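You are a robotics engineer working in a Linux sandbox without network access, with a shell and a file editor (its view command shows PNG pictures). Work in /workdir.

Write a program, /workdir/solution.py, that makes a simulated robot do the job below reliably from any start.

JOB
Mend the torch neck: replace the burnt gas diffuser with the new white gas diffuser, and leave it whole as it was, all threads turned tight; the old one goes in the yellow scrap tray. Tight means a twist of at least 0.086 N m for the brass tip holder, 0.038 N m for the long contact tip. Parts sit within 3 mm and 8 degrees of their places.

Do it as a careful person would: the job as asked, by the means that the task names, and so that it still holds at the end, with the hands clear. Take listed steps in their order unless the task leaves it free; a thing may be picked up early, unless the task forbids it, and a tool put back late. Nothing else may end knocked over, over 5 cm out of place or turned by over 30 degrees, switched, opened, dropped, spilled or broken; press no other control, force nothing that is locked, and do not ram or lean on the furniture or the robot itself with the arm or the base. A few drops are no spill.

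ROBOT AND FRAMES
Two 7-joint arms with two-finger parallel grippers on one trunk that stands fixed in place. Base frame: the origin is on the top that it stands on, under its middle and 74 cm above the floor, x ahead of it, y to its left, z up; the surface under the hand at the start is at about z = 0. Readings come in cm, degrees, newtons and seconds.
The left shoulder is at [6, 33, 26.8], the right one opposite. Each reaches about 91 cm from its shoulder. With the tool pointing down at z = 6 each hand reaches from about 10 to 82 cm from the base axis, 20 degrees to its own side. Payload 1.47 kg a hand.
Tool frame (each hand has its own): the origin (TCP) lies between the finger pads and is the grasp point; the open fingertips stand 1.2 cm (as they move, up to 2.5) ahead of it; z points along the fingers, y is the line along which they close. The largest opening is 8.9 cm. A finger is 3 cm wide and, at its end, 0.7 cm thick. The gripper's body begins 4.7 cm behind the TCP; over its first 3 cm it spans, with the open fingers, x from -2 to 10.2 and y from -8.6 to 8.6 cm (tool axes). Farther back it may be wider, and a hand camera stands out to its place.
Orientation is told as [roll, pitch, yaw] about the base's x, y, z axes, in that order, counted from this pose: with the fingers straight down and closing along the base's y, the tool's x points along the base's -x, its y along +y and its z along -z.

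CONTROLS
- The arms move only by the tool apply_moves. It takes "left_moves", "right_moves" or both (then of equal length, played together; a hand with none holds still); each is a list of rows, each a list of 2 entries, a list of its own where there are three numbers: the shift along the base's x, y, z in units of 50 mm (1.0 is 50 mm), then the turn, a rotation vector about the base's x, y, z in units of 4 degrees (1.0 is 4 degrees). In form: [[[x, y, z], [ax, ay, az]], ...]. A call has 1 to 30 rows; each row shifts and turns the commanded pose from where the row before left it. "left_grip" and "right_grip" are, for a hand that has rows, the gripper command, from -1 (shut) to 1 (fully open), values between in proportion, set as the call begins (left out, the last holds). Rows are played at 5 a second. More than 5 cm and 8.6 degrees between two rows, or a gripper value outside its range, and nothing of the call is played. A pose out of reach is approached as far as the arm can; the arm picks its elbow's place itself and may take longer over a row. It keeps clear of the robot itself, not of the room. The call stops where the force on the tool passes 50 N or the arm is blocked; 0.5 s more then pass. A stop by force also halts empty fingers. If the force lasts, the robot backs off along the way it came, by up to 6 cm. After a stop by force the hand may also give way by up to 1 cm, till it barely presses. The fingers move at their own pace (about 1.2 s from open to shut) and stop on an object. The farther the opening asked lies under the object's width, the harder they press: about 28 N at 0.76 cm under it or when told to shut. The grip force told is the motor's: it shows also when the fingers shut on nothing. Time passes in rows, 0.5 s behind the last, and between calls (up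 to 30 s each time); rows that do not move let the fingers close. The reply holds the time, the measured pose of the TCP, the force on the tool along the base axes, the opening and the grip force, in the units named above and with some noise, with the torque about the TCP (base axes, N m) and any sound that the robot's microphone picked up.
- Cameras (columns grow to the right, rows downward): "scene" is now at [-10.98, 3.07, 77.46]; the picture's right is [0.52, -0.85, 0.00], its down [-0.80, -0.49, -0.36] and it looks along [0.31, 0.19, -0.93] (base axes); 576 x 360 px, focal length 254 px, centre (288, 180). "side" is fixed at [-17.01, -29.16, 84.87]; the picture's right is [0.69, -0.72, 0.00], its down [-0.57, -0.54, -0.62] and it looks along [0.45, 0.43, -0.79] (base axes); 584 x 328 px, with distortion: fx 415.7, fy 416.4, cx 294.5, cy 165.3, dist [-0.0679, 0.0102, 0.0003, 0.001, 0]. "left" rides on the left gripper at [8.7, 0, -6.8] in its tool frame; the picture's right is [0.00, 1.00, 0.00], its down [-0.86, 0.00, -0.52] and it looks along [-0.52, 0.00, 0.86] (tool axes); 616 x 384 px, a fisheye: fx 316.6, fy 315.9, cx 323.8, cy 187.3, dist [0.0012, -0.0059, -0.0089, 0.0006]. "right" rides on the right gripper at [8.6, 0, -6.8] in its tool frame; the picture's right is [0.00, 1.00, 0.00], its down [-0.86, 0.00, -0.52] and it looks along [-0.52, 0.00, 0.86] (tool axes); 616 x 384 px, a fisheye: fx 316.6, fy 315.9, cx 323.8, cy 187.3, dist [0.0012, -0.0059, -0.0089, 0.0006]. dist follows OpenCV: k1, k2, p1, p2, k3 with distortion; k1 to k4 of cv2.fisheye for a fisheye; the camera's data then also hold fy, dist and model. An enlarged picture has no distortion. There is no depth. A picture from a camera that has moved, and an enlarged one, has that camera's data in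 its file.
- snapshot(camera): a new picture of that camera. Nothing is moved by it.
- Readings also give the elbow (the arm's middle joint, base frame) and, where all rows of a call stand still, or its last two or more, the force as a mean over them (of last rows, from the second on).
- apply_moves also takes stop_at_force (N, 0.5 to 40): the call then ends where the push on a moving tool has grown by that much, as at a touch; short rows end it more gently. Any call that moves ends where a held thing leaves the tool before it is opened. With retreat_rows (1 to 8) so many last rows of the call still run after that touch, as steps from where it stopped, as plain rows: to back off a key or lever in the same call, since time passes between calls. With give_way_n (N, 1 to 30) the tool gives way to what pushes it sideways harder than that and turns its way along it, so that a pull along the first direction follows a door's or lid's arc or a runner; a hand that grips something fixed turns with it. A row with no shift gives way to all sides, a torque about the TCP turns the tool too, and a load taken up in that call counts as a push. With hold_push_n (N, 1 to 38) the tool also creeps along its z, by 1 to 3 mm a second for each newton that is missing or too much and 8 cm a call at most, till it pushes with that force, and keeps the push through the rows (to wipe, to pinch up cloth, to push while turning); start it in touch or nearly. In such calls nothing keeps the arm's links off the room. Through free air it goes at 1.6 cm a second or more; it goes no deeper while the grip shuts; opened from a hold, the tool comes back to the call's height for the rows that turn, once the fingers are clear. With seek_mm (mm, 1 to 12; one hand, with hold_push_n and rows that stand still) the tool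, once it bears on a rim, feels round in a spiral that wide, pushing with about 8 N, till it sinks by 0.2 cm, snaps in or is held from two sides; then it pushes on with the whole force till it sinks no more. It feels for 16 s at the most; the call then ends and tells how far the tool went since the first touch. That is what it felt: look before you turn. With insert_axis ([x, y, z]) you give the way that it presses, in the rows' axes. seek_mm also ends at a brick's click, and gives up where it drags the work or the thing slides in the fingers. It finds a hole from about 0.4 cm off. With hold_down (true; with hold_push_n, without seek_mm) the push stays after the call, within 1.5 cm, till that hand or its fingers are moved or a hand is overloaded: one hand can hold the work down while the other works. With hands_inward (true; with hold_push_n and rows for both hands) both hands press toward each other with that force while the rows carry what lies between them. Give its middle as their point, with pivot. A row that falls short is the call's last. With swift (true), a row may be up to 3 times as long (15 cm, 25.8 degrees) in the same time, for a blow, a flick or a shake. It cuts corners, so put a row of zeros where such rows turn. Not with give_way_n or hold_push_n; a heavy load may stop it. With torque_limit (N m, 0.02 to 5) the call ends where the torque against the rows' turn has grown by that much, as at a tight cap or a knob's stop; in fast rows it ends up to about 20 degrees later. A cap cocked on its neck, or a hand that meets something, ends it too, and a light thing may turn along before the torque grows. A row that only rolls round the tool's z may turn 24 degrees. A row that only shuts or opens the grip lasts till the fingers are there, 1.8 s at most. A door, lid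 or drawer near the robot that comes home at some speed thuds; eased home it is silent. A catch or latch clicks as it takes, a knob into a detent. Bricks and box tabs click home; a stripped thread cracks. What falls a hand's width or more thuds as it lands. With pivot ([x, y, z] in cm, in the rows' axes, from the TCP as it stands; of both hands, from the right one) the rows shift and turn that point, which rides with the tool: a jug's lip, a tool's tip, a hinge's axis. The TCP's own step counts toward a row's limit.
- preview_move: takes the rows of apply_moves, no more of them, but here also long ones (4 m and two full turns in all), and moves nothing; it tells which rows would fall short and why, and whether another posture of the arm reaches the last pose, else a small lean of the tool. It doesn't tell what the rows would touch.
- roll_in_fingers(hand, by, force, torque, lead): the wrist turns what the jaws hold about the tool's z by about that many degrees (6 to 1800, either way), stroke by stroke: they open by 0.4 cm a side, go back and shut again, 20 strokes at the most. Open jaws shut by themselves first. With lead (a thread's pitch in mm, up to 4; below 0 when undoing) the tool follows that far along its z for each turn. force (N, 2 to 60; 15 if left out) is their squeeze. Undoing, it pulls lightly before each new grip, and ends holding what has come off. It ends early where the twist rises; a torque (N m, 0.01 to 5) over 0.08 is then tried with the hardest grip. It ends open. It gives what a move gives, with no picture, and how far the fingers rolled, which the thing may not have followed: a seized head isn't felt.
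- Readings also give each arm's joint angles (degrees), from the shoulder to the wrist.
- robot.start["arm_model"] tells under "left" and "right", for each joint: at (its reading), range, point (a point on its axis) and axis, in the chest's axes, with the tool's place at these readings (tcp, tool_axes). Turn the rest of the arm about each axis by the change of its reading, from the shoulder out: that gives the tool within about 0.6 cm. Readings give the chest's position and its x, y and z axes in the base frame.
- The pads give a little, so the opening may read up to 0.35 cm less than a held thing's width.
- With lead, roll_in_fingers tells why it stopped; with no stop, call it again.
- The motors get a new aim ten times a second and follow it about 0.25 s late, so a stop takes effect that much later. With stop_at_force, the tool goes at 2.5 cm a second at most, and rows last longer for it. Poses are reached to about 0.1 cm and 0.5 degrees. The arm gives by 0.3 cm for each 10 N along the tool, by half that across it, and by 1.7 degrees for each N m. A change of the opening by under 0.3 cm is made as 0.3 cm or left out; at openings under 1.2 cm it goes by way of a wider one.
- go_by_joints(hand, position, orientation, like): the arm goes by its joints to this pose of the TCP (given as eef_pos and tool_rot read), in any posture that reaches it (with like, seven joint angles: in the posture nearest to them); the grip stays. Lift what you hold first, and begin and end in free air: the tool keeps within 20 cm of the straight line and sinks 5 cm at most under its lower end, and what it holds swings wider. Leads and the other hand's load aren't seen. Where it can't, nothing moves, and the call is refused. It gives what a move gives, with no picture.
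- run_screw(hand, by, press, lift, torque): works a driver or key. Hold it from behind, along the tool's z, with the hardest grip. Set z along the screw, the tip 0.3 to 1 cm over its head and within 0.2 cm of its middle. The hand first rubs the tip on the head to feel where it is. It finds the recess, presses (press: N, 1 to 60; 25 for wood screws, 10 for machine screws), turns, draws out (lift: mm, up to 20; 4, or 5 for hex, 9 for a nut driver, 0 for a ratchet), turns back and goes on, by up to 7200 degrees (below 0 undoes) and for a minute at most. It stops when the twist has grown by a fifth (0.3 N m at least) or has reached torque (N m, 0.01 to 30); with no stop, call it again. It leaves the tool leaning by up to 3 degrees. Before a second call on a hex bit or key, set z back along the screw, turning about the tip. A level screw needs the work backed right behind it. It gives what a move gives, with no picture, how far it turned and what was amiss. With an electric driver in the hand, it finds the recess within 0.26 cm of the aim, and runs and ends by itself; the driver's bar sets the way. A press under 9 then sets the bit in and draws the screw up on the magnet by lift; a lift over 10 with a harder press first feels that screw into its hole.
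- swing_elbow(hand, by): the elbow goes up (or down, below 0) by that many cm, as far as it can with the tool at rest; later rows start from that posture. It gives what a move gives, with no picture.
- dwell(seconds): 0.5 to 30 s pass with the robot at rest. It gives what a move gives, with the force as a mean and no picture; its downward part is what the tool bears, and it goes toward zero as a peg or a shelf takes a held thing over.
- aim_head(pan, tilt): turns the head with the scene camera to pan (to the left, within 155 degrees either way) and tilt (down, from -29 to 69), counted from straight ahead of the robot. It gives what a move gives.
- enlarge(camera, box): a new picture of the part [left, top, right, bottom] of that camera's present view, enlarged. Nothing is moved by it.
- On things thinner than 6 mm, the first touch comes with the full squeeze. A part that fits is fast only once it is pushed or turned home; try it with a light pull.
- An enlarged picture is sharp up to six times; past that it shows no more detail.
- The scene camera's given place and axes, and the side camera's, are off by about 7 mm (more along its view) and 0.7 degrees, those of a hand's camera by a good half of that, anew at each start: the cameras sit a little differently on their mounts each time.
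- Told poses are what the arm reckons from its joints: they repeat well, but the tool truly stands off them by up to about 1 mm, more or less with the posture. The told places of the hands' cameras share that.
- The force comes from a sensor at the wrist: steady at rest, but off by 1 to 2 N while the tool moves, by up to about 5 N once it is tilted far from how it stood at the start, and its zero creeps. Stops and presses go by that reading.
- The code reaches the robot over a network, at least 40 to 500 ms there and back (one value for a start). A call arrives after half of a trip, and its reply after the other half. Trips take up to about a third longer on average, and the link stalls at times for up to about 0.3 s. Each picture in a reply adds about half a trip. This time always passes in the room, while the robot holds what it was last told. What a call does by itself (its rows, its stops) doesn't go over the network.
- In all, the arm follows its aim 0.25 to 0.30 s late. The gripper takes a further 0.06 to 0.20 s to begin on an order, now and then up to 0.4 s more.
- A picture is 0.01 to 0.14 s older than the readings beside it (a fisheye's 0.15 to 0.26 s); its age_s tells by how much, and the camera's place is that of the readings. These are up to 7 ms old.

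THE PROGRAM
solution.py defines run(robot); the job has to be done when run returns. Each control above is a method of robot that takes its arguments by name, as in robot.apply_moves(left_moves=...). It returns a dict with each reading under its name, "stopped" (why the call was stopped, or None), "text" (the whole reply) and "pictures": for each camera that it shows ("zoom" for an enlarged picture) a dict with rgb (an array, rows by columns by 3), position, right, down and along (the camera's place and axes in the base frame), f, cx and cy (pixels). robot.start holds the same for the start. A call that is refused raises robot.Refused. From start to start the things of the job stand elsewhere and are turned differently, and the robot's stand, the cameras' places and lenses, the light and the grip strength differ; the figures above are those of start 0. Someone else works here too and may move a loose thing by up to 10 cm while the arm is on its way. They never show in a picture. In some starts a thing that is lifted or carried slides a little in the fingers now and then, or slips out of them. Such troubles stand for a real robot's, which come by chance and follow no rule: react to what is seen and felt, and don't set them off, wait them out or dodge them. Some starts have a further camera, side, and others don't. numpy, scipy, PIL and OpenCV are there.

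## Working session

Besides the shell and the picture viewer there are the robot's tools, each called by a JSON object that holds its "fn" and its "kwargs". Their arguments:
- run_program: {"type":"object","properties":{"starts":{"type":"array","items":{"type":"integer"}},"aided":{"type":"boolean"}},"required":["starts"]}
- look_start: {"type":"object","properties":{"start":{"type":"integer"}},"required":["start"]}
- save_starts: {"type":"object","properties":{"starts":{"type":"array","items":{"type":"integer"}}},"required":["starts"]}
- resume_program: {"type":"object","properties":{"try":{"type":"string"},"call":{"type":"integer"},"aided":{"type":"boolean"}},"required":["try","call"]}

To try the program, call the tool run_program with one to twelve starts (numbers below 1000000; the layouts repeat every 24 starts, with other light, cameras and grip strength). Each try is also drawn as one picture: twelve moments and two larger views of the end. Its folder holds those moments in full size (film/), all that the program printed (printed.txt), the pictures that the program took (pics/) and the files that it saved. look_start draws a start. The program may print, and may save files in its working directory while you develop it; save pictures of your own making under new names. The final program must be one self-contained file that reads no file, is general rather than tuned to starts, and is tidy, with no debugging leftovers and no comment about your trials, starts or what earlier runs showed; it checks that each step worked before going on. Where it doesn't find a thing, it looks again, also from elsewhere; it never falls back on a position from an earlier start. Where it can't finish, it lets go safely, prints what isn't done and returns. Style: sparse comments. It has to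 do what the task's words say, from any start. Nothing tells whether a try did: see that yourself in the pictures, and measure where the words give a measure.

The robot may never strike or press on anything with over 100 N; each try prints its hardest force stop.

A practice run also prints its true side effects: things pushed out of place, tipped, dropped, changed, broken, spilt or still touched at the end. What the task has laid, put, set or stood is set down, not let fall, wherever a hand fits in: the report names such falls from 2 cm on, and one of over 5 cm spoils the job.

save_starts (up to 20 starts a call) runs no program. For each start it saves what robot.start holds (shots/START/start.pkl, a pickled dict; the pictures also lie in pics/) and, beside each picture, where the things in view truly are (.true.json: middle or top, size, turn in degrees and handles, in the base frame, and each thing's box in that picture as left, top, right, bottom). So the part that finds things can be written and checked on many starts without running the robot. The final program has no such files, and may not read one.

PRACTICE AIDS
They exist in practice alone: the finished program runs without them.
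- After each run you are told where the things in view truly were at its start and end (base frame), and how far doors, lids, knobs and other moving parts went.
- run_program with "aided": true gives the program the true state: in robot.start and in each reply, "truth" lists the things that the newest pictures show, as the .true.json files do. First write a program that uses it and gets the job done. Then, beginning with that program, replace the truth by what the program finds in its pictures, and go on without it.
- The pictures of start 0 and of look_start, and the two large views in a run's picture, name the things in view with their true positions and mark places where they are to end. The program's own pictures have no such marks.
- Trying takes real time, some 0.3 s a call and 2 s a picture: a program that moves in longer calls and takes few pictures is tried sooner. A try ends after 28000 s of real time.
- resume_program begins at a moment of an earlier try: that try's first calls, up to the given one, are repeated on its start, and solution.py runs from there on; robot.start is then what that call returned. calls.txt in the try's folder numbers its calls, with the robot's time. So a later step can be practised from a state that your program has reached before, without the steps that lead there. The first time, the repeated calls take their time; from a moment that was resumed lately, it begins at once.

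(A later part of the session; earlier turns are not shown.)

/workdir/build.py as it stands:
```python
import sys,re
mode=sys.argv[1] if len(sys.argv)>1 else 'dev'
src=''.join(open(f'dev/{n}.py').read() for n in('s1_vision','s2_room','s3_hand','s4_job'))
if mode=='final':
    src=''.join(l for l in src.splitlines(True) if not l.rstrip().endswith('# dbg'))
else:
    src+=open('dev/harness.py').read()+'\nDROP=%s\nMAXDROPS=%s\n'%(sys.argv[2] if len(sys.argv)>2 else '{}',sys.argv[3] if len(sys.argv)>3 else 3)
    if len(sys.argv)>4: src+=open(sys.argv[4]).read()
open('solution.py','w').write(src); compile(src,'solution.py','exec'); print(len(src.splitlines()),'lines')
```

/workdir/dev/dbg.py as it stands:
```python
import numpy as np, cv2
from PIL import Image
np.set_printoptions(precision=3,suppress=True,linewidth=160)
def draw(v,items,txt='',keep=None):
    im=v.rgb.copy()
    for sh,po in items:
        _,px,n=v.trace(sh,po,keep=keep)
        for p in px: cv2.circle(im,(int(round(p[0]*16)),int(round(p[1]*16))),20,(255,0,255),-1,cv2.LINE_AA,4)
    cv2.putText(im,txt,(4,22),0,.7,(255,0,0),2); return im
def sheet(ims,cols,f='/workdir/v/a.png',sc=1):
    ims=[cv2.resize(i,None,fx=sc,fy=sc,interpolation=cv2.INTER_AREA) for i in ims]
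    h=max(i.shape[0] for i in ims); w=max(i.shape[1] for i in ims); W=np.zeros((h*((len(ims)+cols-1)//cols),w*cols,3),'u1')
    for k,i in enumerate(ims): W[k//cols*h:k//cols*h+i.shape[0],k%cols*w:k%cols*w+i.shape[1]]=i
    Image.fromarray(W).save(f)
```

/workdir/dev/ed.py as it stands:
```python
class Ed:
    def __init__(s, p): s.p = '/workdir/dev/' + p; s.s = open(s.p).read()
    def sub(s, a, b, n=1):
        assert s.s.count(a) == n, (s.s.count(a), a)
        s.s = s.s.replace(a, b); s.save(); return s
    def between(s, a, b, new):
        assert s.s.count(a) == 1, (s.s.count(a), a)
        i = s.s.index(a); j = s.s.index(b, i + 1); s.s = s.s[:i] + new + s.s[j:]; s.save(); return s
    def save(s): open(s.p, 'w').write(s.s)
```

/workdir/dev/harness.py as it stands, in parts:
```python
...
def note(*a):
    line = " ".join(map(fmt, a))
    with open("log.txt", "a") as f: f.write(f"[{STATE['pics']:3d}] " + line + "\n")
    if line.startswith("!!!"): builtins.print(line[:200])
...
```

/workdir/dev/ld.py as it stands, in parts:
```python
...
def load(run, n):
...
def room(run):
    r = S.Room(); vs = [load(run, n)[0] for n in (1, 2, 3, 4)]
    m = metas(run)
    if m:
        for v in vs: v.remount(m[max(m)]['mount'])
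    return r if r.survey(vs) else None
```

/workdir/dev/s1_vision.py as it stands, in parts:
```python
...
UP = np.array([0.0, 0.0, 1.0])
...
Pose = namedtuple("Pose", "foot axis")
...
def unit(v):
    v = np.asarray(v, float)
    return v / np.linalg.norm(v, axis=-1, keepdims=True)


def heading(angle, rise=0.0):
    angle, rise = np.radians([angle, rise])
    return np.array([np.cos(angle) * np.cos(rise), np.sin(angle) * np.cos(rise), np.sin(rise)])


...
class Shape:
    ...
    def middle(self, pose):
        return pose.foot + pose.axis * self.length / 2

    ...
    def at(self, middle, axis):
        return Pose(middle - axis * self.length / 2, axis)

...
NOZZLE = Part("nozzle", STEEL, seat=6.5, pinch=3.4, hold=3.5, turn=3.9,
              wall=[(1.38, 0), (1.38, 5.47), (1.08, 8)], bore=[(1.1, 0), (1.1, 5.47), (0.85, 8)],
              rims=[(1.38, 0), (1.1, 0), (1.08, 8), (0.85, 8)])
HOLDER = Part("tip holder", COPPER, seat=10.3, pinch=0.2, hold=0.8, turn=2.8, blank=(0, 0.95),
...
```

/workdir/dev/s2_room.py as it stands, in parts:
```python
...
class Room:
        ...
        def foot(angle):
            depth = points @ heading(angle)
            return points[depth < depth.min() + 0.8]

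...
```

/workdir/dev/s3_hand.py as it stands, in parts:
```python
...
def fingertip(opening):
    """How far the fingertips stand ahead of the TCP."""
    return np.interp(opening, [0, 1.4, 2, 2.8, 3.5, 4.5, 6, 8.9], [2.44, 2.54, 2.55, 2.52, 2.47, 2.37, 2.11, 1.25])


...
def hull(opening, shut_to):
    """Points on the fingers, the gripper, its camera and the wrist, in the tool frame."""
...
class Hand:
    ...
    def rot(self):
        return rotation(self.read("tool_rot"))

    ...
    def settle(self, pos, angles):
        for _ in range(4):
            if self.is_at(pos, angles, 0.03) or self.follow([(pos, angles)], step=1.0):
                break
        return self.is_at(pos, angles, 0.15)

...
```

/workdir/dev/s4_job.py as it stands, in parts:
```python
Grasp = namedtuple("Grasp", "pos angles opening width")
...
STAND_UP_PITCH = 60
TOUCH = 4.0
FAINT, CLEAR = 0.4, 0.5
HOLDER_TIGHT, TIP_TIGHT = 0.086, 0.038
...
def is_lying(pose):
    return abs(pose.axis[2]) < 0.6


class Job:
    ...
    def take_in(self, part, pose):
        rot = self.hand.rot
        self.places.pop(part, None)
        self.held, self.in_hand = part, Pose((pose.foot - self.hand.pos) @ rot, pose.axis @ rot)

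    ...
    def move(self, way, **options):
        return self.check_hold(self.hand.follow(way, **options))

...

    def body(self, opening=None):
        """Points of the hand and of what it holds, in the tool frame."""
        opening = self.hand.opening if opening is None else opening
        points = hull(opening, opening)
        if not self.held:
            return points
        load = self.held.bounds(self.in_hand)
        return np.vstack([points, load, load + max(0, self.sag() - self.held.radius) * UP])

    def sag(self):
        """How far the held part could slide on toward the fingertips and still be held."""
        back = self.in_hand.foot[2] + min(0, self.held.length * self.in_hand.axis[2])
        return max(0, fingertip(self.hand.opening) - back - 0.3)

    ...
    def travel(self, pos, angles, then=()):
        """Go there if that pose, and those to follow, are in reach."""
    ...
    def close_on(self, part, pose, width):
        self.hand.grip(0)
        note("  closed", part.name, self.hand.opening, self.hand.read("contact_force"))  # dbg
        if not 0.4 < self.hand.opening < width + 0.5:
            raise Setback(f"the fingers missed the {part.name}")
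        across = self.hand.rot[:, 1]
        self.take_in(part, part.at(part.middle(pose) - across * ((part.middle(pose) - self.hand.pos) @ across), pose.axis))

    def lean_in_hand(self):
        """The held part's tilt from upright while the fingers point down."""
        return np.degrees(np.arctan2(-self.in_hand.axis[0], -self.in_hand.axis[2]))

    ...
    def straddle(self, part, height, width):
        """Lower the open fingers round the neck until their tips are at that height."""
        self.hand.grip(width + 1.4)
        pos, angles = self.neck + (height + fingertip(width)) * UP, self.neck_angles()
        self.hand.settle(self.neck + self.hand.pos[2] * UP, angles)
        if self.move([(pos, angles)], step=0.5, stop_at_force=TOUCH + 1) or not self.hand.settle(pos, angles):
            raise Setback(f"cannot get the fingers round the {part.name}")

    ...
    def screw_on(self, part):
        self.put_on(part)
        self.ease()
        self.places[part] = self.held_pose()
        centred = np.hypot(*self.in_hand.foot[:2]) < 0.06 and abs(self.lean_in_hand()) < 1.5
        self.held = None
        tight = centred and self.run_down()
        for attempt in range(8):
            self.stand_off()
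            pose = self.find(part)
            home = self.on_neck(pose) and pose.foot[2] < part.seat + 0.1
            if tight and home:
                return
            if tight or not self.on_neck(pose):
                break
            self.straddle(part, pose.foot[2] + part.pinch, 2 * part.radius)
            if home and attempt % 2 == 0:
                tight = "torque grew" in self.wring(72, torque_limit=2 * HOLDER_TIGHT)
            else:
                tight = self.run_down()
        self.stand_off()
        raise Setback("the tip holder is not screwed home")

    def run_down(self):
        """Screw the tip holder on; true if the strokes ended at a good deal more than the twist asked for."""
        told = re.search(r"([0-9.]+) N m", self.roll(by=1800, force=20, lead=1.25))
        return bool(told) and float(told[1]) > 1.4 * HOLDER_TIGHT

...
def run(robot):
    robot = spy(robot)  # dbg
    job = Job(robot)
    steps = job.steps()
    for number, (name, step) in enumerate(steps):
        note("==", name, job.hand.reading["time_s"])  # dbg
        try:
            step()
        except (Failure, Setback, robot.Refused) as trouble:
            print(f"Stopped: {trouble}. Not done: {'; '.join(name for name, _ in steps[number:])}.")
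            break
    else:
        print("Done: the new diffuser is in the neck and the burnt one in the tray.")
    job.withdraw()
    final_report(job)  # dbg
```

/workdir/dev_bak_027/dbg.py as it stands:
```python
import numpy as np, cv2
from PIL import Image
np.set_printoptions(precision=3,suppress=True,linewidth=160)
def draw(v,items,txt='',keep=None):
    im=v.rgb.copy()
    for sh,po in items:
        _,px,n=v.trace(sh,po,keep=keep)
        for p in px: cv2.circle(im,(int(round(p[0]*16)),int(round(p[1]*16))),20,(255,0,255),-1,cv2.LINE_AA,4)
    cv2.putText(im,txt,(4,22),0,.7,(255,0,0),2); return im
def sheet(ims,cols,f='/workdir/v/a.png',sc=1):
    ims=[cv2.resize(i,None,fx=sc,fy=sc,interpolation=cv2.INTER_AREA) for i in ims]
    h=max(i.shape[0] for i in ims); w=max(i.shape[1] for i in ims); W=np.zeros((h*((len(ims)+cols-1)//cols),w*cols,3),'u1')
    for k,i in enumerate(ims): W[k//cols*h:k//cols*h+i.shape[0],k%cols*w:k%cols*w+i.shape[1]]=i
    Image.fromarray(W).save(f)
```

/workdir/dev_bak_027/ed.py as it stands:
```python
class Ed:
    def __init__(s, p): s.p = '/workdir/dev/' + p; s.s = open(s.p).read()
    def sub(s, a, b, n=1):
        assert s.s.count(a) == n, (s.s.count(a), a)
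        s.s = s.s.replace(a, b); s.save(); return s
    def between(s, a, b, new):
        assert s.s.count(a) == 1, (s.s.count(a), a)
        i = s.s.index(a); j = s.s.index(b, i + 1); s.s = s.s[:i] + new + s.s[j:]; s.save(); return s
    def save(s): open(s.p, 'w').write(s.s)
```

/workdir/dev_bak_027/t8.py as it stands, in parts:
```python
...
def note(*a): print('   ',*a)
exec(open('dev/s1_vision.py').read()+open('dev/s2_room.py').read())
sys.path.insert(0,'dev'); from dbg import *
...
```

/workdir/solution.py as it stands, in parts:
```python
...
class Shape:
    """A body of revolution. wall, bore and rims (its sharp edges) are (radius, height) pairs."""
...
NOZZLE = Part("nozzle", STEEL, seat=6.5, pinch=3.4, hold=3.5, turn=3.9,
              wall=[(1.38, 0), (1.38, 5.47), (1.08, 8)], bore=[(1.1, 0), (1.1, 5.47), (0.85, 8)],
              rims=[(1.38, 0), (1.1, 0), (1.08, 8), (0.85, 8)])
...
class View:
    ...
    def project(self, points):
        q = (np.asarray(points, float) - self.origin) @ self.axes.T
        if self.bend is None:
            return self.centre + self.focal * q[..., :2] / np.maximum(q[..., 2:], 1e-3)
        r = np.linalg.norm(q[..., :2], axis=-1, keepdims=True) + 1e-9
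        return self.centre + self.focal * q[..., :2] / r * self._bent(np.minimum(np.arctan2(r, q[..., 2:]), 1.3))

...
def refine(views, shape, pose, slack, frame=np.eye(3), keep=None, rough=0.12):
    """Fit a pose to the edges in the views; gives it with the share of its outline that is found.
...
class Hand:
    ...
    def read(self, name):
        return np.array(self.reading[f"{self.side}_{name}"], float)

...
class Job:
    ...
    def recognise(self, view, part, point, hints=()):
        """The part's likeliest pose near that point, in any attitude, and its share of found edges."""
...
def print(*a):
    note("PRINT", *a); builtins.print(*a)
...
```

View /workdir/v/a.png

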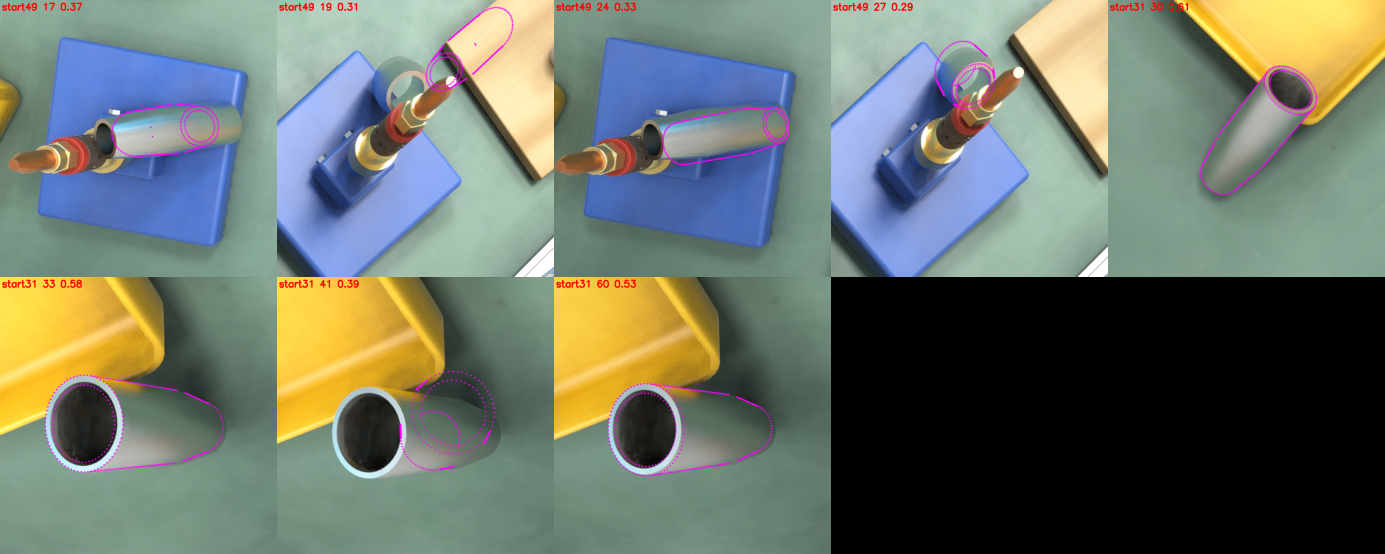

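```bash
cd /workdir && python3 - <<'E'
import sys,re; sys.path.insert(0,'dev')
from ld import *
from solution import *
for r,n in(('032_start31',33),('032_start31',60),('032_start31',40)):
    v,j,m=load(r,n); j.room=room(r); pose,_=j.recognise(v,NOZZLE,np.array(m['truth']['push-on nozzle'][0])); out=[]
    for rad in np.arange(1.06,1.26,.02):
        N=Shape(NOZZLE.wall,[(1.38,0),(rad,0),(1.08,8),(.85,8)],bore=[(rad,0),(rad,5.47),(.85,8)])
        out.append(f'{rad:.2f}:{refine([v],N,pose,(.4,.4,.7,8,8,8))[1]:.2f}')
    print(*out)
ims=[]
for r,ns in(('035_start45',(49,50,54,55)),('035_start34',(53,54))):
    for n in ns:
        v,j,m=load(r,n); c=v.project(np.array(m['truth']['white gas diffuser'][0])).astype(int); h=150
        ims.append(np.pad(v.rgb,((h,h),(h,h),(0,0)))[c[1]:c[1]+2*h,c[0]:c[0]+2*h].copy())
sheet(ims,6,sc=.7)
E
```

```text
1.06:0.44 1.08:0.44 1.10:0.44 1.12:0.43 1.14:0.43 1.16:0.43 1.18:0.42 1.20:0.42 1.22:0.43 1.24:0.43
1.06:0.64 1.08:0.63 1.10:0.62 1.12:0.60 1.14:0.67 1.16:0.72 1.18:0.91 1.20:0.85 1.22:0.68 1.24:0.58
1.06:0.87 1.08:0.88 1.10:0.88 1.12:0.89 1.14:0.91 1.16:0.90 1.18:0.90 1.20:0.88 1.22:0.84 1.24:0.83
```

View /workdir/v/a.png

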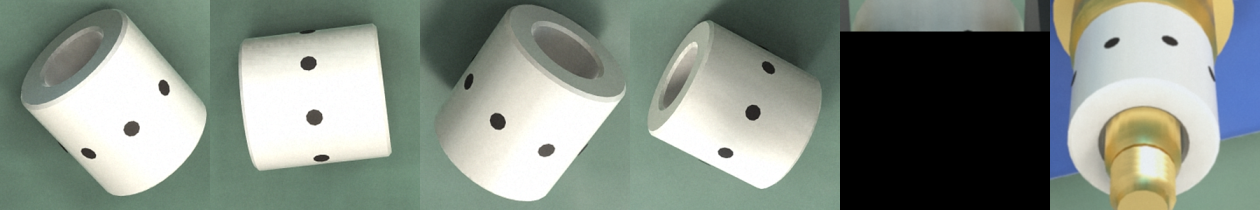

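```bash
cd /workdir && python3 - <<'E'
import sys; sys.path.insert(0,'dev')
from ed import Ed
Ed('s1_vision.py').sub("bore=[(1.1, 0), (1.1, 5.47), (0.85, 8)]","bore=[(1.18, 0), (1.18, 5.47), (0.85, 8)]").sub("rims=[(1.38, 0), (1.1, 0)","rims=[(1.38, 0), (1.18, 0)")
E
python3 build.py final; awk 'length>120{print FILENAME":"FNR": "length}' dev/s*.py | while read a b; do f=${a%%:*}; n=$(echo $a | cut -d: -f2); sed -n "${n}p" $f | grep -v "# dbg"; done; python3 -m pyflakes solution.py 2>&1 | head; python3 - <<'E'
import ast,re
src=open('/workdir/solution.py').read(); t=ast.parse(src)
names=[n.name for n in ast.walk(t) if isinstance(n,(ast.FunctionDef,ast.ClassDef))]+[x.id for n in t.body if isinstance(n,ast.Assign) for x in ast.walk(n.targets[0]) if isinstance(x,ast.Name)]
print([n for n in names if len(re.findall(r'\b%s\b'%n,src))<2])
E
grep -n "#" solution.py
```

```text
1490 lines
            count = max(1, int(np.ceil(max(np.linalg.norm(to - pos) / step, np.linalg.norm(to_angles - angles) / turn))))
            guesses = [Pose(mouth.foot + nearer * unit(view.origin - mouth.foot), UP) for nearer in np.arange(-3, 3, 0.4)]
            guesses = [Pose(guess.foot, unit(UP + 0.08 * heading(turn))) for guess in guesses for turn in range(0, 360, 45)]
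        guesses = [part.at(part.middle(pose) - drop * UP, Rot.from_rotvec(lean * rot[:, 1], degrees=True).apply(pose.axis))
            cost = rise + 20 * hidden + 2 * cramp + abs(pitch) / 5 + abs(twist + 90) / 100 + abs(twist - self.hand.twist) / 80
        for yaw, pitch, offset in product(yaws, (0, 20, -15, 40, -30, STAND_UP_PITCH), (0, 0.6, -0.6, 1.1, -1.1, 2.3, -2.3, 3.3)):
                    options.append((cost + 4 * rise + 3 * grade + (play < 1), Grasp(pos + rise * UP, angles, opening, width)))
            if self.move([(pos, grasp.angles)], step=0.5, stop_at_force=TOUCH) or not self.hand.settle(pos, grasp.angles):
                self.places[part] = Pose(pose.foot + (self.hand.pos - pos) * (1, 1, 0) / (1 + is_lying(pose)), pose.axis)
        self.take_in(part, part.at(part.middle(pose) - across * ((part.middle(pose) - self.hand.pos) @ across), pose.axis))
        if rise > 1.4 or not self.travel(pos + max(rise + 2, self.sag() + 0.7) * UP, angles, then=[(pos + rise * UP, angles)]):
            pose = Pose(part.middle(pose) * (1, 1, 0) + (point[2] + part.length * (pose.axis[2] < 0 and not part.reversible)) * UP,
python3.13: No module named pyflakes
[]
15:# A round part's place: the middle of its lower end, and the way to its upper end.
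19:# A colour: ranges of log(red / green), log(blue / green) and log(brightness), counted from the green mat's.
680:    # Looking
934:    # Moving
1039:    # Taking and leaving parts off the neck
1255:    # Work at the neck
1412:    # The steps
```

```bash
cd /workdir && cp -r dev dev_bak_037 && python3 - <<'E'
import sys; sys.path.insert(0,'dev')
from ed import Ed
h=Ed('s3_hand.py')
h.sub('''            count = max(1, int(np.ceil(max(np.linalg.norm(to - pos) / step, np.linalg.norm(to_angles - angles) / turn))))
''','''            count = int(np.ceil(max(1, np.linalg.norm(to - pos) / step, np.linalg.norm(to_angles - angles) / turn)))
''')
j=Ed('s4_job.py')
j.sub('''            guesses = [Pose(mouth.foot + nearer * unit(view.origin - mouth.foot), UP) for nearer in np.arange(-3, 3, 0.4)]
''','''            toward = unit(view.origin - mouth.foot)
            guesses = [Pose(mouth.foot + nearer * toward, UP) for nearer in np.arange(-3, 3, 0.4)]
''')
j.sub('''            guesses = [Pose(guess.foot, unit(UP + 0.08 * heading(turn))) for guess in guesses for turn in range(0, 360, 45)]
''','''            guesses = [Pose(guess.foot, heading(turn, 85.5)) for guess in guesses for turn in range(0, 360, 45)]
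''')
j.sub('''        guesses = [part.at(part.middle(pose) - drop * UP, Rot.from_rotvec(lean * rot[:, 1], degrees=True).apply(pose.axis))
                   for drop in np.arange(0, 0.8 + part.length / 4, 0.3) for lean in (-12, -6, 0, 6, 12)]
''','''        axes = Rot.from_rotvec(np.outer((-12, -6, 0, 6, 12), rot[:, 1]), degrees=True).apply(pose.axis)
        guesses = [part.at(part.middle(pose) - drop * UP, axis)
                   for drop, axis in product(np.arange(0, 0.8 + part.length / 4, 0.3), axes)]
''')
j.sub('''            cost = rise + 20 * hidden + 2 * cramp + abs(pitch) / 5 + abs(twist + 90) / 100 + abs(twist - self.hand.twist) / 80
            options.append((cost, pos + rise * UP, angles))
''','''            effort = abs(pitch) / 5 + abs(twist + 90) / 100 + abs(twist - self.hand.twist) / 80
            options.append((rise + 20 * hidden + 2 * cramp + effort, pos + rise * UP, angles))
''')
j.sub('''        for yaw, pitch, offset in product(yaws, (0, 20, -15, 40, -30, STAND_UP_PITCH), (0, 0.6, -0.6, 1.1, -1.1, 2.3, -2.3, 3.3)):
''','''        pitches, offsets = (0, 20, -15, 40, -30, STAND_UP_PITCH), (0, 0.6, -0.6, 1.1, -1.1, 2.3, -2.3, 3.3)
        for yaw, pitch, offset in product(yaws, pitches, offsets):
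''')
j.sub('''                    options.append((cost + 4 * rise + 3 * grade + (play < 1), Grasp(pos + rise * UP, angles, opening, width)))
''','''                    grasp = Grasp(pos + rise * UP, angles, opening, width)
                    options.append((cost + 4 * rise + 3 * grade + (play < 1), grasp))
''')
j.sub('''            if self.move([(pos, grasp.angles)], step=0.5, stop_at_force=TOUCH) or not self.hand.settle(pos, grasp.angles):
''','''            if not self.descend(pos, grasp.angles):
''')
j.sub('''        if self.move([(pos, angles)], step=0.5, stop_at_force=TOUCH + 1) or not self.hand.settle(pos, angles):
''','''        if not self.descend(pos, angles):
''')
j.sub('''    def body(self, opening=None):
        """Points of the hand and of what it holds, in the tool frame."""
        opening = self.hand.opening if opening is None else opening
        points = hull(opening, opening)
''','''    def descend(self, pos, angles):
        """Go down to that pose with care; false if something is touched on the way."""
        return not self.move([(pos, angles)], step=0.5, stop_at_force=4.5) and self.hand.settle(pos, angles)

    def body(self):
        """Points of the hand and of what it holds, in the tool frame."""
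        points = hull(self.hand.opening, self.hand.opening)
''')
j.sub("TOUCH = 4.0\n","")
j.sub('''                self.places[part] = Pose(pose.foot + (self.hand.pos - pos) * (1, 1, 0) / (1 + is_lying(pose)), pose.axis)
''','''                self.places[part] = Pose(pose.foot + pull / (1 + is_lying(pose)), pose.axis)
''')
j.sub('''        across = self.hand.rot[:, 1]
        self.take_in(part, part.at(part.middle(pose) - across * ((part.middle(pose) - self.hand.pos) @ across), pose.axis))
''','''        across, middle = self.hand.rot[:, 1], part.middle(pose)
        self.take_in(part, part.at(middle - across * ((middle - self.hand.pos) @ across), pose.axis))
''')
j.sub('''        if rise > 1.4 or not self.travel(pos + max(rise + 2, self.sag() + 0.7) * UP, angles, then=[(pos + rise * UP, angles)]):
''','''        above = pos + max(rise + 2, self.sag() + 0.7) * UP
        if rise > 1.4 or not self.travel(above, angles, then=[(pos + rise * UP, angles)]):
''')
j.sub('''            pose = Pose(part.middle(pose) * (1, 1, 0) + (point[2] + part.length * (pose.axis[2] < 0 and not part.reversible)) * UP,
                        UP if part.reversible else UP * np.sign(pose.axis[2]))
''','''            middle = part.middle(pose) * (1, 1, 0) + (point[2] + part.length / 2) * UP
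            pose = part.at(middle, UP if part.reversible or pose.axis[2] > 0 else -UP)
''')
j.sub('''        centred = np.hypot(*self.in_hand.foot[:2]) < 0.06 and abs(self.lean_in_hand()) < 1.5
        self.held = None
        tight = centred and self.run_down()
''','''        off = self.in_hand.foot - (fingertip(2 * part.radius) - part.pinch) * UP
        self.held = None
        tight = np.hypot(*off[:2]) < 0.06 and abs(off[2]) < 0.3 and abs(self.lean_in_hand()) < 1.5 and self.run_down()
''')
j.sub('''        except (Failure, Setback, robot.Refused) as trouble:
''','''        except Exception as trouble:
            note(traceback.format_exc())  # dbg
''')
E
python3 build.py dev "{'nozzle':0.25,'tip holder':0.25,'washer':0.2,'new diffuser':0.4,'burnt diffuser':0.2,'vertical':0.3}" 2; grep -n "stop_at_force\" in kw" dev/harness.py
```

```text
1622 lines
41:        if not rows or len(rows) < 6 or job is None or not job.held or "stop_at_force" in kw: return None
```

```bash
cd /workdir && ls && wc -l solution.py dev/s*.py && cat build.py
```

```text
__pycache__
build.py
dev
dev_bak_027
dev_bak_037
lg.sh
mont.py
pics
runs
shots
solution.py
st.py
start0
summ.py
v
  1622 solution.py
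   353 dev/s1_vision.py
   160 dev/s2_room.py
   132 dev/s3_hand.py
   887 dev/s4_job.py
  3154 total
import sys,re
mode=sys.argv[1] if len(sys.argv)>1 else 'dev'
src=''.join(open(f'dev/{n}.py').read() for n in('s1_vision','s2_room','s3_hand','s4_job'))
if mode=='final':
    src=''.join(l for l in src.splitlines(True) if not l.rstrip().endswith('# dbg'))
else:
    src+=open('dev/harness.py').read()+'\nDROP=%s\nMAXDROPS=%s\n'%(sys.argv[2] if len(sys.argv)>2 else '{}',sys.argv[3] if len(sys.argv)>3 else 3)
    if len(sys.argv)>4: src+=open(sys.argv[4]).read()
open('solution.py','w').write(src); compile(src,'solution.py','exec'); print(len(src.splitlines()),'lines')
```

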